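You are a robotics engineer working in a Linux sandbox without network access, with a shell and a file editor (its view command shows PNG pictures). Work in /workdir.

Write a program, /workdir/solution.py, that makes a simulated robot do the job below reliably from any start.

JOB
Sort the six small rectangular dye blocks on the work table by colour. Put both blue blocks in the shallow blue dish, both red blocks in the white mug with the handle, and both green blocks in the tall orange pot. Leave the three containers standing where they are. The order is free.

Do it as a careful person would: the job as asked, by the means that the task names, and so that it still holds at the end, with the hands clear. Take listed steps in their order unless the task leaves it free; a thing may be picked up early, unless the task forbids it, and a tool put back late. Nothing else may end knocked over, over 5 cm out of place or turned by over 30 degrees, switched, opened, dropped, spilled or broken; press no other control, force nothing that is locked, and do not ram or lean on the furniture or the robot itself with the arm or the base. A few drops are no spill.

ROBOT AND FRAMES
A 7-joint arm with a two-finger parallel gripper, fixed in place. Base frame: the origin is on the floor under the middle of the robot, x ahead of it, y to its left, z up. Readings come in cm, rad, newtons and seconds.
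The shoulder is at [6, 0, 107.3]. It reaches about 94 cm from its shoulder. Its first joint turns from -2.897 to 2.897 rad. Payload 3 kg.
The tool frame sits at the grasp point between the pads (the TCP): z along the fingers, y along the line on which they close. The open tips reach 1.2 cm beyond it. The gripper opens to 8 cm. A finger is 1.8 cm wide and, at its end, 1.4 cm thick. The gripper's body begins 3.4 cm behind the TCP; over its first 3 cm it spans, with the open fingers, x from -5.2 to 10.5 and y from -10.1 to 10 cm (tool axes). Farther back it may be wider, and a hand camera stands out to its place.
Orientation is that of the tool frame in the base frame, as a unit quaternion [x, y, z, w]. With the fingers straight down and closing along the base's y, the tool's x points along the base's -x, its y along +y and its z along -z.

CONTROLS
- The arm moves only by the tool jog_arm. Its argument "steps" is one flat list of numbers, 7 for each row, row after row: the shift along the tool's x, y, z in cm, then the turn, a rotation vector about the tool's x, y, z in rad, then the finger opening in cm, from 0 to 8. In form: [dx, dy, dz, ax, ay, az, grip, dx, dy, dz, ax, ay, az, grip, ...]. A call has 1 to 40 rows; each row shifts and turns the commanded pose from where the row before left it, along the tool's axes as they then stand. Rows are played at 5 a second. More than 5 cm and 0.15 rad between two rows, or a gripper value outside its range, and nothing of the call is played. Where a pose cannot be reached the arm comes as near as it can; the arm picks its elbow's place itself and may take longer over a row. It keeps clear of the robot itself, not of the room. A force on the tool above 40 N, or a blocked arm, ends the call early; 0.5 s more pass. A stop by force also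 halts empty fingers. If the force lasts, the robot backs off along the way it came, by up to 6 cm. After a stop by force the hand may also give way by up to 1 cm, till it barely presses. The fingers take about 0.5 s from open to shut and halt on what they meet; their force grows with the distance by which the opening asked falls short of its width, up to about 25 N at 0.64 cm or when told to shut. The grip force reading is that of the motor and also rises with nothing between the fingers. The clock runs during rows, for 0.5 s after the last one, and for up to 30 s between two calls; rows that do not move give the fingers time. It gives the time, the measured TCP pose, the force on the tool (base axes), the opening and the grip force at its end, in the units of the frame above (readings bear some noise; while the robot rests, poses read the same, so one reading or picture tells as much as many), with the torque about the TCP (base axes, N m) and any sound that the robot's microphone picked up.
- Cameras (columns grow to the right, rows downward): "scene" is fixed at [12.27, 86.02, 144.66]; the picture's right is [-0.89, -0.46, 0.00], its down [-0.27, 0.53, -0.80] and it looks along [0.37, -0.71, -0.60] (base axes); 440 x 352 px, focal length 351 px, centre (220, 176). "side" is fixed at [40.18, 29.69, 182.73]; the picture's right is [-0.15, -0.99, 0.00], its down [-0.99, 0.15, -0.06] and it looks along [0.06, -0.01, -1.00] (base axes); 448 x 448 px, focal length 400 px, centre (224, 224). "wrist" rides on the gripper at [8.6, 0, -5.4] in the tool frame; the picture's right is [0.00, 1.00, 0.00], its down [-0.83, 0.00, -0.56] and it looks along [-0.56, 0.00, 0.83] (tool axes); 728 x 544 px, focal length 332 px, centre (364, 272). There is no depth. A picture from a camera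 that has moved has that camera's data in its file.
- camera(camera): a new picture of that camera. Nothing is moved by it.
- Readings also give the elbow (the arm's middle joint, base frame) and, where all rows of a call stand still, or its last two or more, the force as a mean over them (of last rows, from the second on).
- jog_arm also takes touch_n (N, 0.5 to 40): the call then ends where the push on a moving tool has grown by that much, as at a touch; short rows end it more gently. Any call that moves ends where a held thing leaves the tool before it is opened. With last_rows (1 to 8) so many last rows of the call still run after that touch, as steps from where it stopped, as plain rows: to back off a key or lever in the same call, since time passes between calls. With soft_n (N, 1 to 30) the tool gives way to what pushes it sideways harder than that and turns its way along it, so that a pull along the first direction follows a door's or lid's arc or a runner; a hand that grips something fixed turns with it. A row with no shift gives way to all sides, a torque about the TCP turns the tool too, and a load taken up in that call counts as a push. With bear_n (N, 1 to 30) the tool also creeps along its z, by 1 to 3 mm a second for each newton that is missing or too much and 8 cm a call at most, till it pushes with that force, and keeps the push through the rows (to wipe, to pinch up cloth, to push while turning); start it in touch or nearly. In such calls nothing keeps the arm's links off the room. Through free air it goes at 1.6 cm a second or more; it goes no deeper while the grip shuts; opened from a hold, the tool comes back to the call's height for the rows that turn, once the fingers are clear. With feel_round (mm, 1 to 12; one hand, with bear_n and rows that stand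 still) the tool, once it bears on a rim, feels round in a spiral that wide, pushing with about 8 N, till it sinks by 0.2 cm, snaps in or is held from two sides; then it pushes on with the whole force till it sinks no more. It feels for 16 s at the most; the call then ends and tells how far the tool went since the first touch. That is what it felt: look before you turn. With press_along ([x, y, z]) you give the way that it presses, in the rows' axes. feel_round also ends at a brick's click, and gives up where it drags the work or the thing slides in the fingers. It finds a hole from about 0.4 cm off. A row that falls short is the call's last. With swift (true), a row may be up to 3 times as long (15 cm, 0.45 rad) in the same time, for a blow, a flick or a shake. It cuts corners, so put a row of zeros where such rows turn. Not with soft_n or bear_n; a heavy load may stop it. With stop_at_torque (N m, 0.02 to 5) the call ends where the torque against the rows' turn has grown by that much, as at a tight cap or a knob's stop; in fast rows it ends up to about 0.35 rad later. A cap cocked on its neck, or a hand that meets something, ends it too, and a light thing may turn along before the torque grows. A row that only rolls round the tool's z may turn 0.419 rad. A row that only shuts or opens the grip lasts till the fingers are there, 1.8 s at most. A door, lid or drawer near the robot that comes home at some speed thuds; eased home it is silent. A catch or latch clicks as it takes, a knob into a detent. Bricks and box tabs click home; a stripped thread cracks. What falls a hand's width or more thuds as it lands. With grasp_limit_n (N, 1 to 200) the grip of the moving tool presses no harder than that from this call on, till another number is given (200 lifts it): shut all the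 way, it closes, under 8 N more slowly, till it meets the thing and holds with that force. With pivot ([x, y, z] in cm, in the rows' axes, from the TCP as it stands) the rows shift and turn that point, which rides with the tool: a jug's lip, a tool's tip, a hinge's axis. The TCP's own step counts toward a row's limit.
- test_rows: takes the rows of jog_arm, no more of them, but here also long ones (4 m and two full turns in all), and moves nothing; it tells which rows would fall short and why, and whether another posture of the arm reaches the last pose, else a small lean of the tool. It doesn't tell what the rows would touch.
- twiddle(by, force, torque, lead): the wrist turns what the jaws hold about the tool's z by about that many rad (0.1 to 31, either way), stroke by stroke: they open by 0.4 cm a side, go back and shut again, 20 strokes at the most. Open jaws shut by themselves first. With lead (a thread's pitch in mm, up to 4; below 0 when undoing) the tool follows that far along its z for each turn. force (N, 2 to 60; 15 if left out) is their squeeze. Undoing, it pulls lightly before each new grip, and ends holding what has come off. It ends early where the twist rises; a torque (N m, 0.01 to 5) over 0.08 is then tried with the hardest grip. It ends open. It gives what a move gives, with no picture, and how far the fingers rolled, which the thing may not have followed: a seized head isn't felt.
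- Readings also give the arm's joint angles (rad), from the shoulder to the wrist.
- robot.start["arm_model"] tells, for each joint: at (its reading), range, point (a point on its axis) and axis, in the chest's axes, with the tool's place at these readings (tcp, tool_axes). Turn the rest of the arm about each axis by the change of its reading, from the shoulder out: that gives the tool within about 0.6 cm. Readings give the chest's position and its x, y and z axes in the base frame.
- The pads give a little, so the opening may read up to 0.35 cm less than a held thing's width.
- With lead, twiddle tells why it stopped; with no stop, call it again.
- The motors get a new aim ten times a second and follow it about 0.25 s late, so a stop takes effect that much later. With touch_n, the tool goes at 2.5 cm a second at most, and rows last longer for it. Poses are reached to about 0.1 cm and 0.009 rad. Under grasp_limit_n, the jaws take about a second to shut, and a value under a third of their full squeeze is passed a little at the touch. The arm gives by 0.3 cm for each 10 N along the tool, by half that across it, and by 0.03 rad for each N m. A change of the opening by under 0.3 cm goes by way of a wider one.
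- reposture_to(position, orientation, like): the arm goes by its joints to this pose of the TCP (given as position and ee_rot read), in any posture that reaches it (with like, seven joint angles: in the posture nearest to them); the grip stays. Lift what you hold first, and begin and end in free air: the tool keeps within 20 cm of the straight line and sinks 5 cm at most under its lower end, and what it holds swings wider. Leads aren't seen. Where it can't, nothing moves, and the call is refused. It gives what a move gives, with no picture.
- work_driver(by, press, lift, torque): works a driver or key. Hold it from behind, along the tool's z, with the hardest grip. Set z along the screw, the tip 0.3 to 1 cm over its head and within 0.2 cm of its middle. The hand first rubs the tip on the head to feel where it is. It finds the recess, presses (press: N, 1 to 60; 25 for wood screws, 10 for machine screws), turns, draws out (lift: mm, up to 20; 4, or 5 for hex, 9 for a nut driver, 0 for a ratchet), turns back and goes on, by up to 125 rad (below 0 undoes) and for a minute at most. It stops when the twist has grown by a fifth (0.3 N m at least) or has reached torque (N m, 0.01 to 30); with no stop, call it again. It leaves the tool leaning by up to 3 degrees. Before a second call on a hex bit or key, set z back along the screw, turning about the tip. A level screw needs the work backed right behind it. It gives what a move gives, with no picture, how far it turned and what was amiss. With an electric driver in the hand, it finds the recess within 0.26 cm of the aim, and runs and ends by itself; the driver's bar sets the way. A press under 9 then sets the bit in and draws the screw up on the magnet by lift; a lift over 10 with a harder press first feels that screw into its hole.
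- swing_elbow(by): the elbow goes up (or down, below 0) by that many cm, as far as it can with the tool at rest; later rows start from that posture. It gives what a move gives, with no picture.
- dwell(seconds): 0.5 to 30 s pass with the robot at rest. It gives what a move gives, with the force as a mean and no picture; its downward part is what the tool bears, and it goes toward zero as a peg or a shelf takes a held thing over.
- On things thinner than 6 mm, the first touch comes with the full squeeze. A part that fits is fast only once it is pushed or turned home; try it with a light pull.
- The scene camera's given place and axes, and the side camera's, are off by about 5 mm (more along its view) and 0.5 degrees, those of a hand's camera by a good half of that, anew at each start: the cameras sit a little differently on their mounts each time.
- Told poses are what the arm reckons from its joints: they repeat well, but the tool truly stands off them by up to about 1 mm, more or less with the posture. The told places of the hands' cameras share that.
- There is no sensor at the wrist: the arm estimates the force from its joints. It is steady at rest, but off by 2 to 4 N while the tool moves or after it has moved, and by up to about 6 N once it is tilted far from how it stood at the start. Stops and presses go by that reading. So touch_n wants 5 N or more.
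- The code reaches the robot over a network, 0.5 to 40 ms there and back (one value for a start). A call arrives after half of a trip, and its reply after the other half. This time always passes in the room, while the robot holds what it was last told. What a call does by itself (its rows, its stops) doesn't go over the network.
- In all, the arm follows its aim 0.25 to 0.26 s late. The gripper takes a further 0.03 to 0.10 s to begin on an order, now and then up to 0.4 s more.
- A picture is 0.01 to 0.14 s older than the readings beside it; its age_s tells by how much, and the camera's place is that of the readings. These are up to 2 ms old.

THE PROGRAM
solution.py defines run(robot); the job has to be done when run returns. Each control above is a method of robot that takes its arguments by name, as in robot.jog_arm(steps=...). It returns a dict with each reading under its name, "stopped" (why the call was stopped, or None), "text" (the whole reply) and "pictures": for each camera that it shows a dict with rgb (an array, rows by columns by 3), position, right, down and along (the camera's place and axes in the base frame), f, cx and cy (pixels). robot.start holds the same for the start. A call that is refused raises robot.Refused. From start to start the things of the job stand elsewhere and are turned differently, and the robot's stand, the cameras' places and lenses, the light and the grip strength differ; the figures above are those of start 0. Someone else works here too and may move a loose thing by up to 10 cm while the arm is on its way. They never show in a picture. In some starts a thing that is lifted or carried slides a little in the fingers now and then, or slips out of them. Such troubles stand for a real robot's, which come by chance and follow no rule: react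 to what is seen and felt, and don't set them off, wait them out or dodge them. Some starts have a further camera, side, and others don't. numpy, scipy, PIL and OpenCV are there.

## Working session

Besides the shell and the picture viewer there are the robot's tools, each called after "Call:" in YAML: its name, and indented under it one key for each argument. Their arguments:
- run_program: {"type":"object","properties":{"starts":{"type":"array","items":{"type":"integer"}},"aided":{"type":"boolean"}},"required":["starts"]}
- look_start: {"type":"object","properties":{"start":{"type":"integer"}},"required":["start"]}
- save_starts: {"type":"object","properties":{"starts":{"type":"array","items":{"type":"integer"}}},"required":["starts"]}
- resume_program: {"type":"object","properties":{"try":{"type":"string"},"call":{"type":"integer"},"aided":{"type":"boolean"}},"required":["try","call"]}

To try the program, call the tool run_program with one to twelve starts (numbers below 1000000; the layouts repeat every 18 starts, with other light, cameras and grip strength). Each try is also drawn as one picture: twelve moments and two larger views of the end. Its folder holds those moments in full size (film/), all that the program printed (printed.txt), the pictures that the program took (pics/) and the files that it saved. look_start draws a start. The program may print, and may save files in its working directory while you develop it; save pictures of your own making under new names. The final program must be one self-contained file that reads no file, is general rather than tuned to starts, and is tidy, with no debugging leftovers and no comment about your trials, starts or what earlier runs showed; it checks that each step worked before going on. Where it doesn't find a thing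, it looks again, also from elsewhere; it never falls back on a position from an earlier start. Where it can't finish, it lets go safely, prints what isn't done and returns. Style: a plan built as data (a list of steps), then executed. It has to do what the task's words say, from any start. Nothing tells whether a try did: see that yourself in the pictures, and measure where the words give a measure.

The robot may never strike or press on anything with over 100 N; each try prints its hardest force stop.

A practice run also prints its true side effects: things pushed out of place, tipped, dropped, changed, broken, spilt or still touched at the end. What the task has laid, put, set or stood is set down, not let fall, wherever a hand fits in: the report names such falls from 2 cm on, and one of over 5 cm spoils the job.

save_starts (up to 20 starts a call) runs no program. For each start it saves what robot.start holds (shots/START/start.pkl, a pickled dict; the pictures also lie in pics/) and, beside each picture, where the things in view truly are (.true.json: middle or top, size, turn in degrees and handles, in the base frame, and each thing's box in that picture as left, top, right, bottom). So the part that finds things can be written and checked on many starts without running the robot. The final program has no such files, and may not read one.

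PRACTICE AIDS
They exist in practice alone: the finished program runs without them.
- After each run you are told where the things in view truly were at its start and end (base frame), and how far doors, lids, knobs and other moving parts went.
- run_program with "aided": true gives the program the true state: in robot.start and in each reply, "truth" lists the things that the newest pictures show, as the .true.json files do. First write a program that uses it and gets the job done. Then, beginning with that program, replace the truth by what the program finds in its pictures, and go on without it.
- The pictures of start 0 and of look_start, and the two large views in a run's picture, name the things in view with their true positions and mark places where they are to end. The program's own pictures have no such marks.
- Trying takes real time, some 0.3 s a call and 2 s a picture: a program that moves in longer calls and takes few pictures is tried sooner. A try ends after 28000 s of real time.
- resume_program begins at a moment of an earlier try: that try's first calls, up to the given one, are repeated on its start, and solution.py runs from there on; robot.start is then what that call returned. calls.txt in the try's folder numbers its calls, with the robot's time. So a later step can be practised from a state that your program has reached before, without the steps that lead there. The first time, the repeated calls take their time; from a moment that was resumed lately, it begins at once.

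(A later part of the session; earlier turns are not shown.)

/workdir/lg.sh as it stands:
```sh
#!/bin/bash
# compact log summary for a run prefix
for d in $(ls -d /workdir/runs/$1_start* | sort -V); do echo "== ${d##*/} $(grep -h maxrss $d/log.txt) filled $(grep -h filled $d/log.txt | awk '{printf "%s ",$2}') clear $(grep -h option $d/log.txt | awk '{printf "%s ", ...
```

```bash
cd /workdir && ./lg.sh 012 | grep -v "changed by as much.* 77\.[23]"; sort -k2 -n /tmp/mon.txt | tail -1
```

```text
== 012_start181 maxrss 348 filled 8.64 12.04 7.88 9.91 8.53 17.22  clear 3.25 0.76 3.5 0.76 1.14 0.76 4.51 0.81 2.81 0.76 4.78 0.76 
== 012_start182 maxrss 350 filled 10.15 12.16 8.08 9.96 8.29 16.76  clear 2.75 0.76 0.95 0.55 2.75 0.76 3.51 0.76 1.77 0.76 4.44 0.81 
  follow failed stopped in row 11: the force on the tool changed by as much as was ask [50.93, -14.95, 77.18, 1.6, 0.0, -0.0] goal [50.95, -14.94, 76.53, 1.6, 0.0, 0.0] w 3.78 [1.3, -0.1, -0.5]
== 012_start186 maxrss 367 filled 11.61 13.75 8.16 8.81 7.87 16.3  clear 3.37 0.76 3.29 0.76 5.28 0.76 3.16 0.76 3.62 0.76 4.03 0.76 
== 012_start187 maxrss 340 filled 8.77 12.2 8.12 10.18 8.44 16.83  clear 2.24 0.76 3.29 0.76 1.9 0.76 3.5 0.76 1.95 0.76 1.9 0.95 
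== 012_start189 maxrss 380 filled 9.75 11.11 7.98 10.46 8.37 16.75  clear 2.95 0.76 2.51 0.76 2.75 0.76 4.81 0.76 2.14 0.76 1.68 0.81 
== 012_start190 maxrss 371 filled 10.36 11.04 8.26 9.97 8.36 16.91  clear 3.92 0.76 2.14 0.76 3.13 0.76 1.47 0.76 4.02 0.76 2.14 0.76 
== 012_start191 maxrss 349 filled 8.9 10.54 7.85 10.25 8.36 16.98  clear 2.46 0.76 3.03 0.76 0.95 0.76 1.89 0.76 1.95 0.91 3.25 0.76 
  follow failed stopped in row 13: the force on the tool changed by as much as was ask [47.95, 34.06, 77.18, 0.89, -0.0, -0.0] goal [47.92, 34.02, 76.58, 0.89, 0.0, 0.0] w 3.75 [1.6, -1.3, 0.3]
== 012_start192 maxrss 357 filled 11.81 12.52 7.92 10.58 8.02 16.86  clear 2.97 0.76 2.0 1.75 0.76 1.03 0.76 3.25 0.76 2.46 0.95 1.95 0.76 
  approach: changed set() {'mug', Block(colour='red', xy=array([38.54586183, 42.37038314]), yaw=np.float64(1.1519173063162575), size=(3.5, 2.5, 1.2), base=np.float64(76.00968089813138), misfit=np.float64(0.0400
25 2188
```

```bash
cd /workdir && ls && ls parts && wc -l parts/* && cat build.sh lg.sh sub.py
```

```text
__pycache__
al5.pkl
al5.py
al8.pkl
build.sh
cal.py
cal2.py
cal5.pkl
carve0.py
carve1.py
col.py
dump.py
exphead.py
f.pkl
feas.py
lg.sh
mk8.py
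mont.py
parts
pics
replay.py
runs
rv.py
see.py
shots
sol8.pkl
solution.py
start0
sub.py
t1.py
t10.py
t2.py
t3.py
t4.py
t5.py
t6.py
t7.py
t8.py
t9.py
t_prof.py
t_see.py
util.py
v
a_head.py
b_see.py
c_clutter.py
d_world.py
e_act.py
f_steps.py
z_debug.py
z_survey.py
  100 parts/a_head.py
  360 parts/b_see.py
   35 parts/c_clutter.py
  368 parts/d_world.py
   89 parts/e_act.py
  381 parts/f_steps.py
   57 parts/z_debug.py
   22 parts/z_survey.py
 1412 total
#!/bin/bash
cd /workdir
cat parts/a_head.py parts/b_see.py parts/c_clutter.py parts/d_world.py parts/e_act.py parts/f_steps.py > see.py
cat see.py "$@" > solution.py
python3 -m py_compile solution.py && python3 -m pyflakes solution.py 2>/dev/null
#!/bin/bash
# compact log summary for a run prefix
for d in $(ls -d /workdir/runs/$1_start* | sort -V); do echo "== ${d##*/} $(grep -h maxrss $d/log.txt) filled $(grep -h filled $d/log.txt | awk '{printf "%s ",$2}') clear $(grep -h option $d/log.txt | awk '{printf "%s ",$NF}')"; grep -h "SETBACK\|BUG\|changed \|failed\|Error" $d/log.txt | cut -c1-210; done
def sub(path,*pairs):
    s=open(path).read()
    for a,b in pairs:
        if isinstance(a,tuple):
            i=s.index(a[0]); j=s.index(a[1],i) if a[1] else len(s); s=s[:i]+b+s[j:]
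        else:
            assert a in s,(path,a); s=s.replace(a,b)
    open(path,'w').write(s)
```

```bash
cd /workdir && cat parts/a_head.py parts/b_see.py
```

```text
"""Sort six dye blocks by colour: blue into the dish, red into the mug, green into the pot.

Lengths are in cm and angles in rad, in the base frame unless said otherwise.
"""
import copy
import itertools
from collections import Counter
from dataclasses import dataclass, field, replace

import cv2
import numpy as np
from scipy import ndimage
from scipy.optimize import least_squares
from scipy.spatial import cKDTree
from scipy.spatial.transform import Rotation


@dataclass(frozen=True)
class Shape:
    """A round container: outer and inner radius and height of its rim, radius and height of its floor."""
    radius: float
    inner: float
    height: float
    floor_radius: float
    floor: float


# The job
HOME_OF = {"green": "pot", "red": "mug", "blue": "dish"}
BLOCKS_PER_COLOUR = 2
BLOCK_SIZE = (3.5, 2.5, 1.2)
SHAPES = {"pot": Shape(4.2, 3.95, 11.5, 3.4, 0.6),
          "mug": Shape(4.7, 4.4, 9.45, 3.3, 0.6),
          "dish": Shape(6.2, 6.0, 2.05, 4.9, 0.4)}
HANDLE_REACH, HANDLE_TOP = 7.2, 8.4
POLE_HEIGHT = 6.3
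USUAL_TABLE_HEIGHT = 75.0

# Colours in the plane (log R/G, log B/G): hue, its tolerance (degrees) and least strength
TINTS = {"red": (10, 22, 0.45), "green": (-143, 24, 0.28), "blue": (115, 22, 0.32),
         "pot": (-40, 24, 0.45), "dish": (146, 30, 0.09)}
# Scores of a rim (higher is better) and misfits of a block's outline (lower is better)
SURE_RIM, LIKELY_RIM, FAINT_RIM = 0.76, 0.62, 0.4
GOOD_FIT, FAIR_FIT = 0.14, 0.3

# The robot
SHOULDER = np.array([6.0, 0.0, 107.3])
WRIST_CAMERA = np.array([8.6, 0.0, -5.4])
YAW_WINDOW = (-1.85, 3.4)
FINGER_TIP = 1.25
TIP_GAP = 0.15
# Hand, side box, camera, camera stalk and last link as boxes (x, x, y, y, z, z) in the tool frame
BODY_BOXES = ((-2.1, 2.1, -10.2, 10.2, -4.6, -3.4), (-2.6, 2.6, -10.3, 10.3, -6.4, -4.6),
              (-3.2, 3.2, -10.4, 10.4, -11.0, -6.4), (-5.3, -3.2, -1.8, 1.8, -9.0, -4.0),
              (7.4, 11.1, -1.5, 1.5, -8.4, -4.6), (3.2, 7.4, -0.8, 0.8, -10.0, -7.0),
              (-4.6, 4.6, -9.5, 9.5, -17.0, -11.0))
# A finger's thickness at some heights along the tool's z
FINGER_Z, FINGER_THICKNESS = (-3.4, -2.3, -0.6, 1.2), (2.6, 2.6, 1.4, 1.4)

# Heights above the table
TRAVEL_HEIGHT = 15.0
OVERVIEW_HEIGHT = 39.0
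CLOSE_HEIGHT = 24.5
LAST_LOOK = 4.0

# Shift per row
FREE_STRIDE, CARRY_STRIDE, GUARDED_STRIDE, CREEP_STRIDE = 4.0, 2.5, 0.45, 0.07

TOUCH_FORCE = 7.0
EMPTY_WIDTH = 0.7
SETBACKS_PER_COLOUR = 7


def unit(angle):
    return np.stack([np.cos(angle), np.sin(angle)], -1)


def norm(vectors):
    return np.linalg.norm(vectors, axis=-1)


def lifted(xy, z):
    xy = np.asarray(xy, float)
    return np.concatenate([xy, np.broadcast_to(np.asarray(z, float)[..., None], xy.shape[:-1] + (1,))], -1)


def circle(centre, radius, count=48):
    return centre + radius * unit(np.arange(count) * 2 * np.pi / count)


def disc(radius):
    return cv2.getStructuringElement(cv2.MORPH_ELLIPSE, (2 * int(radius) + 1,) * 2)


def log_light(grey):
    return np.log(grey.astype(np.float32) + 15)


def blur(image, sigma):
    return cv2.GaussianBlur(image, (0, 0), sigma)


# ---------------------------------------------------------------- pictures

class Grid:
    """A square of cells in a level plane; columns run along x and rows along y."""

    def __init__(self, centre, half, per_cm):
        self.per_cm = per_cm
        self.count = int(2 * half * per_cm) + 1
        self.corner = np.asarray(centre, float) - (self.count - 1) / 2 / per_cm

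    def place(self, cell):
        return self.corner + np.asarray(cell) / self.per_cm

    def cell(self, xy):
        return (np.asarray(xy) - self.corner) * self.per_cm

    def places(self):
        return self.place(np.stack(np.meshgrid(*[np.arange(self.count)] * 2), -1))

    def read(self, image, xy):
        cell = np.clip(np.rint(self.cell(xy)).astype(int), 0, self.count - 1)
        return image[cell[..., 1], cell[..., 0]]


class View:
    """One picture with its camera's geometry and its colour-balanced channels."""

    def __init__(self, picture, opening=None):
        self.told_place = np.array(picture["position"], float)
        told = np.stack([picture[k] for k in ("right", "down", "along")], 1)
        self.told_axes = Rotation.from_matrix(told).as_matrix()
        self.place, self.axes = self.told_place, self.told_axes
        self.lens = np.array([[picture["f"], 0, picture["cx"] - 0.5],
                              [0, picture["f"], picture["cy"] - 0.5], [0, 0, 1]])
        rgb = np.ascontiguousarray(picture["rgb"], np.uint8)
        self.grey = cv2.cvtColor(rgb, cv2.COLOR_RGB2GRAY)
        self.light = log_light(self.grey)
        logs = np.log(blur(rgb.astype(np.float32), 0.7) + 12)
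        chroma = logs[..., [0, 2]] - logs[..., [1]]
        neutral = np.abs(chroma).max(-1) < 0.25
        self.chroma = chroma - (np.median(chroma[neutral], 0) if neutral.any() else 0)
        self.tints = {name: self.tinted(*tint) for name, tint in TINTS.items()}
        self.pale = np.uint8((norm(self.chroma) < 0.24) & (self.light > np.median(self.light) - 1.0))
        grain = blur(np.abs(blur(self.light, 0.8) - blur(self.light, 2.0)), 2.0)
        self.smooth = np.uint8(grain < 0.7 * np.median(grain[self.pale > 0] if self.pale.any() else grain))
        self.open = np.ones(self.grey.shape, np.uint8)
        for side in (-1, 1) if opening is not None else ():
            finger = [(x, side * (opening / 2 + y), z) for x in (-1.3, 1.3)
                      for y, z in ((-0.4, 1.5), (1.9, 1.5), (3.1, -2.2), (3.1, -3.6), (-0.4, -3.6))]
            self.open &= 1 - self.tool_mask(finger)
        self.bare = self.open

    def tool_mask(self, points):
        """Where these points of the tool frame lie in a picture of the wrist camera."""
        axes = np.array([[0, 1, 0], [-0.826, 0, -0.563], [-0.563, 0, 0.826]])
        pixels = (np.array(points) - WRIST_CAMERA) @ axes.T @ self.lens.T
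        hull = cv2.convexHull(np.int32(pixels[:, :2] / pixels[:, 2:]))
        return cv2.fillConvexPoly(np.zeros(self.grey.shape, np.uint8), hull, 1)

    def slim(self):
        """A copy that keeps only what is needed to compare views."""
        view = copy.copy(self)
        view.light = view.chroma = view.tints = view.pale = view.smooth = view.open = None
        return view

    def remount(self, shift, turn):
        """Correct the camera's told pose by a shift and a turn in its own axes."""
        self.place = self.told_place + self.told_axes @ shift
        self.axes = self.told_axes @ Rotation.from_rotvec(turn).as_matrix()

    def project(self, points):
        pixels = (np.asarray(points) - self.place) @ self.axes @ self.lens.T
        return pixels[..., :2] / np.maximum(pixels[..., 2:], 1e-2)

    def rays(self, pixels):
        return lifted(pixels, 1.0) @ np.linalg.inv(self.lens).T

    def cast(self, pixels, z):
        """The places at height z that these pixels show."""
        rays = self.rays(pixels) @ self.axes.T
        return self.place[:2] + rays[..., :2] * (z - self.place[2]) / np.minimum(rays[..., 2:], -1e-3)

    def read(self, image, points):
        """The image's values at these points, and 0 outside the picture."""
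        u, v = np.moveaxis(np.rint(self.project(points)).astype(int), -1, 0)
        inside = (u >= 0) & (u < image.shape[1]) & (v >= 0) & (v < image.shape[0])
        return np.where(inside, image[v * inside, u * inside], 0)

    def flatten(self, image, grid, z, border=cv2.BORDER_CONSTANT):
        """The image laid on the grid at height z."""
        plane = np.array([[1 / grid.per_cm, 0, grid.corner[0]], [0, 1 / grid.per_cm, grid.corner[1]], [0, 0, z]])
        plane[:, 2] -= self.place
        flat = cv2.warpPerspective(image, self.lens @ self.axes.T @ plane, (grid.count, grid.count),
                                   flags=cv2.INTER_LINEAR | cv2.WARP_INVERSE_MAP, borderMode=border)
        if border == cv2.BORDER_CONSTANT:
            depth, steps = self.axes[:, 2] @ plane, np.arange(grid.count)
            flat[depth[0] * steps + depth[1] * steps[:, None] + depth[2] < 1] = 0
        return flat

    def tinted(self, hue, tolerance, least):
        along = self.chroma @ unit(np.radians(hue)).astype(np.float32)
        across = self.chroma @ unit(np.radians(hue + 90)).astype(np.float32)
        return ((along > least) & (np.abs(across) < along * np.tan(np.radians(tolerance)))).astype(np.uint8)

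    def silhouette(self, points):
        mask = np.zeros(self.grey.shape, np.uint8)
        ahead = points[(points - self.place) @ self.axes[:, 2] > 1]
        if len(ahead):
            cv2.fillConvexPoly(mask, cv2.convexHull(np.int32(self.project(ahead))), 1)
        return mask


# ---------------------------------------------------------------- blocks

@dataclass(eq=False)
class Block:
    """A block as it lies: size is its length along yaw, its width and its height."""
    colour: str
    xy: np.ndarray
    yaw: float
    size: tuple
    base: float
    misfit: float

    def corners(self, grow=0.0):
        signs = np.array(list(itertools.product((-1, 1), repeat=3)))
        local = signs * (np.array(self.size) / 2 + grow)
        return Rotation.from_euler("z", self.yaw).apply(local) + [*self.xy, self.base + self.size[2] / 2]


def fit_block(view, colour, pixels, base):
    """The block pose whose outline best matches these pixels; it may lie on any face."""
    length, width, height = BLOCK_SIZE
    rounding, bevel = 0.2, 0.15
    normals = circle(np.zeros(2), 1.0, 24)
    design = lifted(normals, 1.0)
    solver = np.linalg.pinv(design)
    yaws = np.radians(np.arange(0, 180, 1.5))
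    signs = np.array(list(itertools.product((-1, 1), repeat=3)))
    fits = []
    for size, doubt in (((length, width, height), 0), ((length, height, width), 0.03), ((width, height, length), 0.04)):
        middle = base + size[2] / 2
        outline = view.cast(pixels, middle)
        support = (outline @ normals.T).max(0)
        local = signs * (np.array(size) / 2 - rounding)
        turned = local[:, :1] * unit(yaws)[:, None] + local[:, 1:2] * unit(yaws + np.pi / 2)[:, None]
        scale = ((view.place[2] - middle) / (view.place[2] - middle - local[:, 2]))[:, None]
        centres = np.tile((solver @ support)[:2], (len(yaws), 1))
        for _ in range(2):
            seen = view.place[:2] + (centres[:, None] + turned - view.place[:2]) * scale
            gaps = support - (seen @ normals.T).max(1) - rounding + bevel
            change = gaps @ solver.T
            centres = centres + change[:, :2]
        misfit = np.hypot((gaps - change @ design.T).std(1), 0.5 * change[:, 2]) + doubt
        best = np.argmin(misfit)
        fits.append(Block(colour, centres[best], yaws[best], size, base, misfit[best]))
    return min(fits, key=lambda block: block.misfit)


def find_blocks(view, base_at, allowed, hidden):
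    """All patches of block colour and about block size; base_at gives the height under a place."""
    fringe = cv2.dilate(hidden, np.ones((5, 5), np.uint8), borderValue=1)
    blocks = []
    for colour in HOME_OF:
        mask = cv2.morphologyEx(view.tints[colour] & allowed, cv2.MORPH_OPEN, np.ones((3, 3), np.uint8))
        for contour in cv2.findContours(mask, cv2.RETR_EXTERNAL, cv2.CHAIN_APPROX_NONE)[0]:
            pixels = contour[:, 0].astype(float)
            base = base_at(view.cast(pixels.mean(0), base_at(None)))
            outline = np.float32(view.cast(pixels, base + 0.6))
            if not 2.0 < cv2.contourArea(outline) < 36:
                continue
            found = [fit_block(view, colour, pixels, base)]
            if found[0].misfit > 0.2 and cv2.contourArea(outline) > 15:
                along = (outline - outline.mean(0)) @ np.linalg.svd(outline - outline.mean(0), False)[2][0]
                pair = [fit_block(view, colour, pixels[half], base) for half in (along < 0, along >= 0)]
                if max(block.misfit for block in pair) < 0.2:
                    found = pair
            cut = fringe[contour[:, 0, 1], contour[:, 0, 0]].mean() > 0.08
            blocks += [replace(block, misfit=block.misfit + 0.2 * cut) for block in found if block.misfit < 0.45]
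    return blocks


# ---------------------------------------------------------------- containers

def ring_kernels(radii, per_cm, width):
    half = int((max(radii) + 3 * width) * per_cm)
    x, y = np.meshgrid(*[np.arange(-half, half + 1) / per_cm] * 2)
    ring = sum(np.exp(-0.5 * ((np.hypot(x, y) - radius) / width) ** 2) for radius in radii)
    ring, angle = ring / ring.sum(), 2 * np.arctan2(y, x)
    return [np.float32(k) for k in (ring, ring * np.cos(angle), ring * np.sin(angle))]


def rim_scores(view, name, grid, table, radii, softness):
    """For each cell: how well the picture's edges follow this container's rim, centred there."""
    z = table + SHAPES[name].height
    valid = cv2.erode(view.flatten(view.open, grid, z), np.ones((5, 5), np.uint8)).astype(np.float32)
    xx = yy = xy = 0
    for channel, weight in ((view.light, 1.0), (view.chroma[..., 0], 2.0), (view.chroma[..., 1], 2.0)):
        flat = blur(view.flatten(np.ascontiguousarray(channel), grid, z, cv2.BORDER_REPLICATE), softness * grid.per_cm)
        gy, gx = np.gradient(flat * (weight * grid.per_cm))
        xx, yy, xy = xx + gx * gx, yy + gy * gy, xy + gx * gy
    strength = valid / (xx + yy + 0.25 ** 2)
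    ring, cos2, sin2 = ring_kernels(radii, grid.per_cm, 0.6 / grid.per_cm)
    along = (cv2.filter2D((xx - yy) * strength, -1, cos2, borderType=cv2.BORDER_CONSTANT)
             + cv2.filter2D(2 * xy * strength, -1, sin2, borderType=cv2.BORDER_CONSTANT))
    return along / np.maximum(cv2.filter2D(valid, -1, ring, borderType=cv2.BORDER_CONSTANT), 0.7)


def colour_scores(view, name, grid, table):
    """For each cell: how far the disc inside the rim is smooth and has this container's colour."""
    shape = SHAPES[name]
    z = table + shape.height
    inside = np.float32(disc(shape.inner * grid.per_cm))

    def share(mask):
        flat = view.flatten(mask & view.open, grid, z).astype(np.float32)
        return cv2.filter2D(flat, -1, inside / inside.sum(), borderType=cv2.BORDER_CONSTANT)

    seen = np.maximum(share(view.open), 0.5)
    if name == "mug":
        coloured = (share(view.pale & (1 - view.tints["dish"])) / seen - 0.35) / 0.3
    else:
        coloured = share(view.tints[name]) / seen / 0.4
    return np.clip(coloured, 0, 1) * np.clip(0.3 + 1.4 * share(view.smooth) / seen, 0, 1)


def rim_sharpness(view, name, table, centre):
    """The share of this container's rim along which the picture has a clean edge."""
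    shape = SHAPES[name]
    radii = np.arange(shape.inner - 0.35, shape.radius + 0.45, 0.05)
    points = lifted(centre + radii[:, None, None] * circle(0, 1.0, 360), table + shape.height)
    pixels = np.float32(view.project(points))
    edge = energy = 0
    for channel in (view.light, 2 * view.chroma[..., 0], 2 * view.chroma[..., 1]):
        unrolled = ndimage.gaussian_filter(cv2.remap(channel, pixels, None, cv2.INTER_LINEAR), (1, 0), mode="nearest")
        outward, around = np.gradient(unrolled, 0.05, np.radians(shape.radius))
        edge = edge + ndimage.uniform_filter1d(outward, 15, mode="wrap") ** 2
        energy = energy + ndimage.uniform_filter1d(outward ** 2 + 2 * around ** 2, 15, mode="wrap")
    seen = view.read(view.open, points).all(0)
    return ((edge / (energy + 0.16 ** 2))[4:-4].max(0) * seen).sum() / max(seen.sum(), 250)


def filled_area(view, colour, centre, table):
    """The area on the floor of the colour's container that stands out in this colour."""
    shape = SHAPES[HOME_OF[colour]]
    grid = Grid(centre, shape.inner, 10)
    hue = view.chroma @ unit(np.radians(TINTS[colour][0])).astype(np.float32)
    flat = view.flatten(hue, grid, table + shape.floor + BLOCK_SIZE[2], cv2.BORDER_REPLICATE)
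    inside = norm(grid.places() - centre) < shape.floor_radius + 0.4
    return np.sum(flat[inside] > np.percentile(flat[inside], 30) + 0.25) / grid.per_cm ** 2


def find_rim(view, name, table, centre, reach):
    """The best place for this container within reach of centre, and its score."""
    shape = SHAPES[name]
    grid = Grid(centre, reach + shape.radius + 1, 5)
    colour = colour_scores(view, name, grid, table) * (norm(grid.places() - centre) <= reach)
    scores = rim_scores(view, name, grid, table, (shape.radius, shape.inner), 0.15) * colour
    place = grid.place(np.unravel_index(np.argmax(scores), scores.shape)[::-1])
    fine = Grid(place, shape.radius + 1.2, 20)
    sharp = rim_scores(view, name, fine, table, np.linspace(shape.inner, shape.radius, 5), 0.06)
    sharp = blur(sharp, 1.5) * (norm(fine.places() - place) < 0.5)
    place = fine.place(np.unravel_index(np.argmax(sharp), sharp.shape)[::-1])
    return place, float(rim_sharpness(view, name, table, place) * grid.read(colour, place))


# ---------------------------------------------------------------- the table and what else stands on it

def match_views(views):
    """For each view and its nearest neighbours: both cameras as told, with their rays to the same spots."""
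    finder = cv2.SIFT_create(1500, contrastThreshold=0.02)
    spots = []
    for view in views:
        keys, marks = finder.detectAndCompute(view.grey, view.open)
        spots.append((view.rays(np.array([key.pt for key in keys]).reshape(-1, 2) - 0.25), marks))
    places = np.array([view.place for view in views])
    pairs = {tuple(sorted((a, b))) for a in range(len(views)) for b in np.argsort(norm(places - places[a]))[1:6]}
    matches = []
    for a, b in sorted(pairs):
        if min(len(spots[a][0]), len(spots[b][0])) > 1:
            twos = cv2.BFMatcher().knnMatch(spots[a][1], spots[b][1], k=2)
            good = [best for best, next_best in twos if best.distance < 0.75 * next_best.distance]
            matches.append(((views[a].told_place, views[a].told_axes, spots[a][0][[m.queryIdx for m in good]]),
                            (views[b].told_place, views[b].told_axes, spots[b][0][[m.trainIdx for m in good]])))
    return matches


def fit_mount(matches, table, doubt):
    """The camera's shift and turn on its mount and the table's height that make the views agree.

    Also returns the matched places on the table. doubt is how far off the given height may be.
    """
    def landings(x):
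        turn = Rotation.from_rotvec(x[3:6]).as_matrix()

        def land(place, axes, rays):
            place, rays = place + axes @ x[:3], rays @ (axes @ turn).T
            return place[:2] + rays[:, :2] * (x[6] - place[2]) / np.minimum(rays[:, 2:], -1e-3)

        return np.concatenate([np.stack([land(*first), land(*second)]) for first, second in matches], 1)

    def gaps(x):
        return np.subtract(*landings(x))

    starts = [np.r_[np.zeros(6), z] for z in table + np.linspace(-doubt, doubt, 61)]
    x = max(starts, key=lambda start: np.sum(norm(gaps(start)) < 0.8))
    usual, spread = np.r_[np.zeros(6), table], np.r_[[0.3] * 3, [0.005] * 3, doubt]
    for tolerance in (1.5, 0.5, 0.25):
        agree = norm(gaps(x)) < tolerance
        if agree.sum() < 30:
            return None
        weight = 10 * np.sqrt(60 / agree.sum())
        x = least_squares(lambda x: np.r_[gaps(x)[agree].ravel() * weight, (x - usual) / spread], x,
                          loss="soft_l1", x_scale=spread.clip(max=1)).x
    return x[:3], x[3:6], x[6], landings(x)[0][agree]


def oddness(views, grid, table, on_table):
    """For each view, laid on the table: how much it differs from what the other views show there.

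    The flat cloth looks the same from everywhere; whatever stands up does not.
    """
    details, valid = [], []
    for view in views:
        flat = view.flatten(log_light(view.grey), grid, table, cv2.BORDER_REPLICATE)
        details.append(blur(flat, 0.11 * grid.per_cm) - blur(flat, 0.35 * grid.per_cm))
        near = norm(lifted(grid.places(), table) - view.place) < 42
        seen = cv2.erode(view.flatten(view.bare, grid, table), np.ones((7, 7), np.uint8))
        valid.append((seen > 0) & near & on_table)
    details, valid = np.array(details), np.array(valid)
    weights = valid.astype(np.float32)
    for _ in range(3):
        cloth = (weights * details).sum(0) / (weights.sum(0) + 1e-9)
        power = blur(cloth * cloth, 3)
        likeness = [blur(d * cloth, 3) / np.sqrt(blur(d * d, 3) * power + 1e-10) for d in details]
        weights = valid * np.clip(likeness, 0.05, 1) ** 6
    valid &= valid.sum(0) >= 3
    odd = []
    for detail, seen in zip(details, valid):
        gain = np.clip(blur(detail * cloth * seen, 12) / (blur(cloth * cloth * seen, 12) + 1e-9), 0.5, 1.5)
        error = blur((detail - gain * cloth) ** 2, 0.8) / (blur((gain * cloth) ** 2, 8) + 1e-5)
        odd.append(np.float32(np.dstack([np.log(np.clip(error, 0.1, 3) / 0.1) / np.log(30) * seen, seen])))
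    return odd


LEVELS = np.arange(0.5, 8.1, 0.25)


def solidity(views, grid, table, on_table):
    """For each level and cell: how odd that point looks, from 0 to 1, summed over views, and their number."""
    odd = oddness(views, grid, table, on_table) if views else []
    volume = np.zeros((len(LEVELS), grid.count, grid.count, 2), np.float32)
    for layer, level in zip(volume, LEVELS):
        for view, image in zip(views, odd):
            zoom = (view.place[2] - table) / (view.place[2] - table - level)
            warp = np.c_[np.eye(2) * zoom, grid.cell(view.place[:2]) * (1 - zoom)]
            layer += cv2.warpAffine(image, warp, image.shape[:2], flags=cv2.INTER_LINEAR | cv2.WARP_INVERSE_MAP)
    return volume[..., 0], volume[..., 1]
```

```bash
cd /workdir && cat parts/c_clutter.py parts/d_world.py
```

```text
def oddness_between(total, count, low, high):
    chosen = (LEVELS >= low) & (LEVELS <= high)
    return total[chosen].sum(0) / (count[chosen].sum(0) + chosen.sum())


def clutter_heights(total, count, grid):
    """The height of what stands on each cell, from broad things to thin poles."""
    heights = np.zeros(total.shape[1:], np.float32)
    foot = blur(oddness_between(total, count, 0.5, 1.75), 0.2 * grid.per_cm) > 0.45
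    broad = cv2.morphologyEx(np.uint8(ndimage.binary_fill_holes(foot)), cv2.MORPH_OPEN, disc(1.2 * grid.per_cm))
    solid = np.array([blur(layer, 0.3 * grid.per_cm) > 0.45 for layer in total / (count + 1)])
    solid[LEVELS < 2] = True
    tops = LEVELS[np.cumprod(solid, 0).sum(0) - 1]
    labels, number = ndimage.label(broad)
    for label in range(1, number + 1):
        # Seen from above, a broad thing hides a cone of air over it; only its outer part tells its height.
        top = np.percentile(tops[labels == label], 25)
        heights[labels == label] = top if top < LEVELS[-1] else TRAVEL_HEIGHT - 2
    shaft = blur(oddness_between(total, count, 2.25, 5.75), 0.1 * grid.per_cm)
    peaks = shaft - cv2.morphologyEx(shaft, cv2.MORPH_OPEN, disc(0.7 * grid.per_cm))
    poles = (shaft > 0.38) & (peaks > 0.12) & (oddness_between(total, count, 0.5, 1.25) > 0.4) & (broad == 0)
    return np.maximum(heights, POLE_HEIGHT * poles)


def handle_sector(total, count, grid, mug):
    """The directions from the mug's middle in which its handle may stand."""
    angles = np.radians(np.arange(0, 360, 4))
    places = mug + np.arange(5.5, 6.7, 0.2)[:, None, None] * unit(angles)
    chosen = (LEVELS >= 3.5) & (LEVELS <= 7.5)
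    inside = np.abs(grid.cell(places) - grid.count / 2).max(-1) < grid.count / 2
    odd, seen = ((grid.read(volume[chosen].mean(0), places) * inside).mean(0) for volume in (total, count))
    belief = (odd + 0.5) / (seen + 1)
    return angles[belief > max(0.3, 0.7 * belief[seen > 1.5].max(initial=0))]


@dataclass
class World:
    """What the pictures have shown so far."""
    table: float = USUAL_TABLE_HEIGHT
    middle: np.ndarray = None
    outline: np.ndarray = None
    mount: tuple = (np.zeros(3), np.zeros(3))
    matches: list = field(default_factory=list)
    views: list = field(default_factory=list)
    blocks: list = field(default_factory=list)
    containers: dict = field(default_factory=dict)
    doubts: dict = field(default_factory=dict)
    unsure: set = field(default_factory=set)
    in_sight: set = field(default_factory=set)
    studied: list = field(default_factory=list)

    def calibrate(self, table, doubt):
        fit = fit_mount(self.matches, table, doubt) if self.matches else None
        if fit is None:
            return False
        shift, turn, self.table, spots = fit
        self.mount = (shift, turn)
        crowded = cKDTree(spots).query(spots, 5)[0][:, -1] < 2.5
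        self.outline = cv2.convexHull(np.float32(spots[crowded] if crowded.sum() > 20 else spots))[:, 0]
        for view in self.views:
            view.remount(*self.mount)
        return True

    def inside_table(self, xy):
        """How far these places lie inside the part of the table that has been seen."""
        edges = np.roll(self.outline, -1, 0) - self.outline
        inward = np.stack([-edges[:, 1], edges[:, 0]], 1) / norm(edges)[:, None]
        return (np.asarray(xy) @ inward.T - (inward * self.outline).sum(1)).min(-1)

    def in_dish(self, xy):
        return "dish" in self.containers and norm(xy - self.containers["dish"]) < SHAPES["dish"].floor_radius

    def base_at(self, xy):
        return self.table + (SHAPES["dish"].floor if xy is not None and self.in_dish(xy) else 0)

    def is_home(self, block):
        return HOME_OF[block.colour] == "dish" and self.in_dish(block.xy)

    def rim(self, name, grow=0.0):
        return lifted(circle(self.containers[name], SHAPES[name].radius + grow), self.table + SHAPES[name].height)

    def container_mask(self, view, name):
        shape = SHAPES[name]
        foot = lifted(circle(self.containers[name], shape.floor_radius + 0.6), self.table)
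        return view.silhouette(np.vstack([self.rim(name, 0.15), foot]))

    def observe(self, view, holding=False):
        """Bring containers and blocks up to date with a picture of the wrist camera."""
        view.remount(*self.mount)
        self.in_sight = set()
        for name in SHAPES:
            self.track_container(view, name)
        covered = 1 - view.open
        if holding:
            covered |= view.tool_mask(list(itertools.product((-3.4, 3.4), (-2.4, 2.4), (-2.0, 3.2))))
        hidden, allowed = covered.copy(), 1 - covered
        for name in self.containers.keys() - {"dish"}:
            hidden |= self.container_mask(view, name)
            allowed &= 1 - view.silhouette(self.rim(name))
        self.track_blocks(view, allowed, hidden)
        for colour in HOME_OF:
            hidden |= cv2.dilate(view.tints[colour], np.ones((5, 5), np.uint8))
        if "dish" in self.containers:
            hidden |= self.container_mask(view, "dish")
        view.bare = 1 - hidden
        if abs(view.place[2] - self.table - CLOSE_HEIGHT) < 6:
            self.views = self.views[-80:] + [view.slim()]

    def track_container(self, view, name):
        known = self.containers.get(name)
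        search = (self.middle, 48) if known is None or name in self.unsure else (known, 14)
        xy, score = find_rim(view, name, self.table, *search)
        if self.inside_table(xy) < -12:
            score = 0
        above = max(view.place[2] - self.table - SHAPES[name].height, 1.0)
        doubt = 0.1 + 0.15 * norm(xy - view.place[:2]) / above + 0.3 * (score < SURE_RIM) + 0.02 * max(above - 22, 0)
        stays = known is not None and norm(xy - known) < 0.5 + np.hypot(doubt, self.doubts[name])
        if score > (FAINT_RIM if stays else SURE_RIM):
            self.in_sight.add(name)
            self.unsure.discard(name)
            if stays:
                gain = 1 / (1 + doubt ** 2 / (self.doubts[name] ** 2 + 0.06 ** 2))
                xy, doubt = known + gain * (xy - known), doubt * np.sqrt(gain)
            elif name == "mug" and known is not None:
                self.views, self.studied = [], []
            self.containers[name], self.doubts[name] = xy, doubt
        elif known is not None:
            plain = view.read(view.open, self.rim(name)).mean() > 0.85 and norm(known - view.place[:2]) < 1.5 * above
            if plain or score > LIKELY_RIM:
                self.unsure.add(name)

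    def track_blocks(self, view, allowed, hidden):
        unmatched = list(self.blocks)
        for seen in sorted(find_blocks(view, self.base_at, allowed, hidden), key=lambda block: block.misfit):
            if self.inside_table(seen.xy) < -8 or not in_working_range(seen.xy):
                continue
            seen.misfit += 0.004 * max(norm(seen.xy - view.place[:2]) - 12, 0)
            same = [block for block in self.blocks if block.colour == seen.colour and norm(block.xy - seen.xy) < 2.2]
            if not same:
                self.blocks.append(seen)
                self.in_sight.add(seen)
                continue
            block = min(same, key=lambda block: norm(block.xy - seen.xy))
            if block in unmatched:
                unmatched.remove(block)
                self.in_sight.add(block)
                if seen.misfit < max(block.misfit, 0.75 * GOOD_FIT):
                    vars(block).update(vars(seen))
        for block in unmatched:
            core = block.corners(-0.4)
            covered = any(norm(block.xy - self.containers[name]) < 4 for name in self.containers.keys() - {"dish"})
            if not covered and view.read(view.tints[block.colour] & allowed, core).mean() > 0.4:
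                self.in_sight.add(block)
            elif covered or view.read(1 - hidden, core).all():
                self.blocks.remove(block)

    def loose_blocks(self, colour, misfit=np.inf):
        return [block for block in self.blocks
                if block.colour == colour and block.misfit < misfit and not self.is_home(block)]

    def layout_near(self, site):
        """The things that bear on a move at this place, each with numbers that change when it is moved."""
        layout = {name: np.r_[xy, 9 * (name in self.unsure)]
                  for name, xy in self.containers.items() if norm(xy - site) < 24}
        layout.update({block: np.r_[block.xy, 1.1 * unit(2 * block.yaw)]
                       for block in self.blocks if norm(block.xy - site) < 7 and block.misfit < FAIR_FIT})
        return layout

    def changed_near(self, site, before):
        now = self.layout_near(site)
        return now.keys() != before.keys() or any(norm(now[thing] - before[thing]) > 0.55 for thing in now)

    def views_of(self, site):
        near = sorted(self.views, key=lambda view: norm(view.place[:2] - site))[:18]
        return [view for view in near if norm(view.place[:2] - site) < 30]

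    def room_around(self, site, without=None):
        """The free room around this place, apart from the one block."""
        fine, grid = Grid(site, 20, 10), Grid(site, 28, 4)
        places = grid.places()
        total, count = solidity(self.views_of(site), fine, self.table, self.inside_table(fine.places()) > 0.7)
        clutter = cv2.dilate(clutter_heights(total, count, fine), np.ones((3, 3), np.uint8))
        heights = fine.read(clutter, places) * (np.abs(places - site).max(-1) < 17)
        for name, centre in self.containers.items():
            shape, distance = SHAPES[name], norm(places - centre)
            heights[distance < shape.radius + 0.9] = 0
            if name == "dish":
                wall = np.interp(distance, (shape.floor_radius, shape.inner), (0, shape.height))
            else:
                wall = shape.height * (distance > shape.inner - 0.1)
            heights = np.where(distance < shape.radius + 0.1, wall, heights)
        if "mug" in self.containers:
            offsets = places - self.containers["mug"]
            ring = (norm(offsets) > SHAPES["mug"].radius) & (norm(offsets) < HANDLE_REACH)
            for angle in handle_sector(total, count, fine, self.containers["mug"]):
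                handle = ring & (offsets @ unit(angle) > 0) & (np.abs(offsets @ unit(angle + np.pi / 2)) < 0.6)
                heights[handle] = np.maximum(heights[handle], HANDLE_TOP)
        for block in self.blocks:
            if block is not without:
                local = (places - block.xy) @ np.stack([unit(block.yaw), unit(block.yaw + np.pi / 2)], 1)
                under = (np.abs(local) < np.array(block.size[:2]) / 2 + 0.05).all(-1)
                heights[under] = np.maximum(heights[under], block.base + block.size[2] - self.table)
        return Room(grid, self.table, heights)


# ---------------------------------------------------------------- planning poses
# A pose is (x, y, z, yaw, tilt, roll); all angles 0 is fingers down and closing along the base's y.

class Room:
    """Distances to the things on the table, each taken as solid down to the table."""

    def __init__(self, grid, table, heights):
        self.grid, self.table, self.step = grid, table, 1 / grid.per_cm
        levels = np.arange(0, TRAVEL_HEIGHT, self.step, dtype=np.float32)[:, None, None]
        tops = np.round(heights / self.step) * self.step
        self.distances = np.full((len(levels), *heights.shape), 99, np.float32)
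        for top in np.unique(tops[heights > 0.3]):
            aside = cv2.distanceTransform(np.uint8(tops < top), cv2.DIST_L2, cv2.DIST_MASK_PRECISE) * self.step
            np.minimum(self.distances, np.hypot(aside, np.maximum(levels - float(top), 0)), out=self.distances)

    def clearance(self, poses, points):
        """For each pose: the least distance of these tool points, with a penalty for those inside a thing."""
        result = []
        for chunk in np.array_split(poses, len(poses) // 100 + 1):
            placed = points @ axes_of(chunk).transpose(0, 2, 1) + chunk[:, None, :3]
            result.append(self.least_distance(placed))
        return np.concatenate(result)

    def least_distance(self, placed):
        cell = np.clip(np.rint(self.grid.cell(placed[..., :2])).astype(int), 0, self.grid.count - 1)
        level = np.clip(np.rint((placed[..., 2] - self.table) / self.step).astype(int), 0, len(self.distances) - 1)
        distances = self.distances[level, cell[..., 1], cell[..., 0]]
        return distances.min(-1) - 0.1 * np.sqrt((distances == 0).sum(-1))

    def body_clearance(self, poses):
        wrist = wrist_of(poses)[:, None] + WRIST_BALL
        lowest = (BODY_CORNERS @ axes_of(poses)[:, 2].T).min(0) + poses[:, 2] - self.table
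        return np.min([self.clearance(poses, BODY), self.least_distance(wrist), 1.5 * lowest], 0)


def box_skin(box, spacing):
    steps = [np.linspace(low, high, int(np.ceil((high - low) / spacing)) + 1) for low, high in np.reshape(box, (3, 2))]
    points = np.stack(np.meshgrid(*steps, indexing="ij"), -1)
    skin = np.ones(points.shape[:3], bool)
    skin[1:-1, 1:-1, :-1] = False
    return points[skin]


BODY = np.vstack([box_skin(box, 0.6 if box[5] > -7 else 1.2) for box in BODY_BOXES])
BODY_CORNERS = np.vstack([box_skin(box, 99) for box in BODY_BOXES])
WRIST_BALL = np.vstack([lifted(circle(0, 6.5 * np.sin(a), 16), -6.5 * np.cos(a)) for a in (0.2, 0.6, 1.0, 1.5)])


def finger_skin(opening):
    points = np.array([(x, opening / 2 + share * np.interp(z, FINGER_Z, FINGER_THICKNESS), z)
                       for x in (-0.95, 0, 0.95) for share in (0, 0.5, 1) for z in np.linspace(-3.4, FINGER_TIP, 14)])
    return np.vstack([points, points * (1, -1, 1)])


def axes_of(poses):
    return Rotation.from_euler("ZYX", np.asarray(poses)[..., 3:]).as_matrix() * (-1, 1, -1)


def azimuth(xy):
    return np.arctan2(xy[..., 1] - SHOULDER[1], xy[..., 0] - SHOULDER[0])


def in_working_range(xy):
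    return 28 < norm(xy - SHOULDER[:2]) < 92


def wrist_of(poses):
    """About where the arm's wrist stands."""
    along = axes_of(poses)[..., 2]
    hub = poses[..., :3] - 20.7 * along
    back = SHOULDER - hub - along * ((SHOULDER - hub) * along).sum(-1, keepdims=True)
    return hub + 8.8 * back / norm(back)[..., None]


def wound(yaw, xy, spare=0.0):
    """The same direction as yaw, wound so that it starts from the last joint's limit."""
    least = azimuth(xy) + YAW_WINDOW[0] - spare
    return least + (yaw - least) % (2 * np.pi)


def in_reach(poses):
    return (norm(wrist_of(poses) - SHOULDER) < 70.8) & (poses[..., 3] - azimuth(poses) < YAW_WINDOW[1])


def at_height(pose, z):
    return np.r_[pose[:2], z, pose[3:]]


def camera_pose(xy, z, yaws):
    """A pose with the wrist camera here, at the first of the yaws that lets it look down most steeply."""
    for back, tilt, yaw in itertools.product(np.arange(0, 30, 2.0), (0.3, 0.15, 0.0), yaws):
        pose = np.r_[0, 0, 0, np.clip(yaw, azimuth(xy) - 1.55, azimuth(xy) + 3.1), tilt, 0]
        pose[:3] = lifted(xy - back * unit(azimuth(xy)), z) - axes_of(pose) @ WRIST_CAMERA
        if norm(wrist_of(pose) - SHOULDER) < 69.5:
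            break
    return pose


def comfort(clearance, enough):
    """Worth of a clearance: it grows up to enough, and falls steeply when things get tight."""
    return np.minimum(clearance, enough) - 2 * np.maximum(0.45 * enough - clearance, 0)


@dataclass
class Option:
    pose: np.ndarray
    opening: float
    clearance: float


def ranked(poses, openings, clearances, worth):
    return [Option(poses[i], openings[i], clearances[i]) for i in np.argsort(-worth) if np.isfinite(worth[i])]


def grasp_options(block, room, yaw_now, failed):
    """Ways to take the block, best first: upright and square where there is room, else leaning or askew."""
    quarter, skew, tilt, shift = np.array(list(itertools.product(
        range(4), np.radians((0, -8, 8, -16, 16, -25, 25)), np.radians(np.arange(-25, 46, 5)), (0, -0.4, 0.4, -0.8, 0.8)))).T
    length, width = np.where(quarter % 2, np.array(block.size[1::-1])[:, None], np.array(block.size[:2])[:, None])
    yaw = wound(block.yaw + quarter * np.pi / 2 + skew, block.xy)
    drop = FINGER_TIP * np.cos(tilt) + 0.95 * np.abs(np.sin(tilt))
    xy = block.xy + (shift + 0.45 * np.sin(tilt))[:, None] * unit(yaw)
    poses = np.c_[xy, block.base + drop + TIP_GAP, yaw, tilt, 0 * yaw]
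    spans = width / np.cos(skew) + (1.9 + 2 * np.abs(shift)) * np.abs(np.tan(skew))
    openings = np.ceil((spans + 1.1) * 4) / 4
    usable = in_reach(poses) & (np.abs(shift) <= length / 2 - 0.8)
    body, fingers = np.full((2, len(poses)), -np.inf)
    if usable.any():
        body[usable] = room.body_clearance(poses[usable])
    for opening in np.unique(openings[usable]):
        chosen = usable & (openings == opening)
        fingers[chosen] = room.clearance(poses[chosen], finger_skin(opening))
    effort = (0.7 * np.abs(tilt) + 2.2 * np.abs(skew) + 0.35 * np.abs(shift) + 0.2 * (width > length)
              + 0.03 * np.abs(yaw - yaw_now))
    for pose in failed:
        effort += 1.0 * (norm(poses[:, 3:5] - pose[3:5]) < 0.4) * (norm(pose[:2] - block.xy) < 3)
    return ranked(poses, openings, np.minimum(body, fingers + 0.2), comfort(body, 1.7) + comfort(fingers, 0.8) - effort)


def setting_poses(spots, floor, cargo, opening):
    """Poses that rest the held block at these spots, and the effort of each."""
    yaws = azimuth(spots[0]) + np.arange(*YAW_WINDOW, np.radians(10))
    tilts = {round(tilt, 2) for tilt in (cargo.tilt, cargo.tilt / 2, 0.0, -0.25, 0.25, 0.5)}
    poses = np.array([(*spot, 0, yaw, tilt, 0) for spot in spots for yaw in yaws for tilt in tilts])
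    spread = norm(poses[:, :2] - spots[0])
    poses[:, :2] -= (axes_of(poses) @ cargo.corners.mean(0))[:, :2]
    poses[:, 2] = floor + 0.05 - (np.vstack([cargo.corners, finger_skin(opening)]) @ axes_of(poses)[:, 2].T).min(0)
    return poses, 1.2 * np.abs(poses[:, 4] - cargo.tilt) + 0.2 * np.abs(poses[:, 4]) - 0.25 * np.minimum(spread, 2.3)


def sinking_poses(centre, rim, cargo):
    """Poses with the held block in the mouth of a tall container, and the effort of each: deeper is better."""
    yaws = azimuth(centre) + np.arange(*YAW_WINDOW, np.radians(10))
    poses = np.array([(*centre, rim - depth, yaw, tilt, 0)
                      for depth in np.arange(-0.5, 2.1, 0.25) for yaw in yaws for tilt in (0, -0.2, 0.2, -0.4, 0.4)])
    poses[:, :2] -= (axes_of(poses) @ cargo.corners.mean(0))[:, :2] / 2
    return poses, 1.5 * np.abs(poses[:, 4]) + 0.25 * (poses[:, 2] - rim)


def release_options(world, name, cargo, yaw_now):
    """Ways to let go, best first: deep in the pot or mug, on the dish's floor, or with no name back on the table."""
    centre = world.containers[name] if name else cargo.taken_at[:2]
    opening = cargo.width + (0.55 if name in ("pot", "mug") else 0.8)
    if name == "dish":
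        spots = np.vstack([centre, circle(centre, 1.4, 8), circle(centre, 2.3, 12)])
        poses, effort = setting_poses(spots, world.table + SHAPES[name].floor, cargo, opening)
    elif name:
        poses, effort = sinking_poses(centre, world.table + SHAPES[name].height, cargo)
    else:
        spots = np.vstack([circle(centre, 3, 8), circle(centre, 7, 12)])
        free = world.inside_table(spots) > 3
        for other, place in world.containers.items():
            free &= norm(spots - place) > SHAPES[other].radius + 3
        poses, effort = setting_poses(np.vstack([centre, spots[free]]), world.table, cargo, opening)
    room = world.room_around(centre)
    edges = np.vstack([(a + b) / 2 for a, b in itertools.combinations_with_replacement(cargo.corners, 2)])
    body, fingers = room.body_clearance(poses), room.clearance(poses, np.vstack([finger_skin(opening), edges]))
    worth = comfort(body, 1.5) + 2 * comfort(fingers, 0.55) - effort - 0.03 * np.abs(poses[:, 3] - yaw_now)
    worth[~in_reach(poses)] = -np.inf
    return ranked(poses, np.full(len(poses), opening), np.minimum(body, fingers + 0.2), worth)


def carry_route(world, start, goal, name):
    """A place to pass so that the block stays over the table and away from the other containers."""
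    vias = np.vstack([(start + goal) / 2, Grid((start + goal) / 2, 24, 0.34).places().reshape(-1, 2)])
    vias = vias[norm(vias - SHOULDER[:2]) <= max(norm(start - SHOULDER[:2]), norm(goal - SHOULDER[:2]), 74)]
    cost = 0
    for end in (start, goal):
        points = vias[:, None] + np.linspace(0, 1, 20)[:, None] * (end - vias)[:, None]
        risk = 1 + 4 * np.clip(1 - world.inside_table(points) / 9, 0, 2)
        for other, centre in world.containers.items():
            if other != name:
                gap = norm(points - centre) - SHAPES[other].radius
                risk += (3 if other == "dish" else 15) * np.clip(1 - gap / 6, 0, 1.5)
        cost = cost + risk.mean(1) * norm(end - vias)
    return vias[np.argmin(cost)]
```

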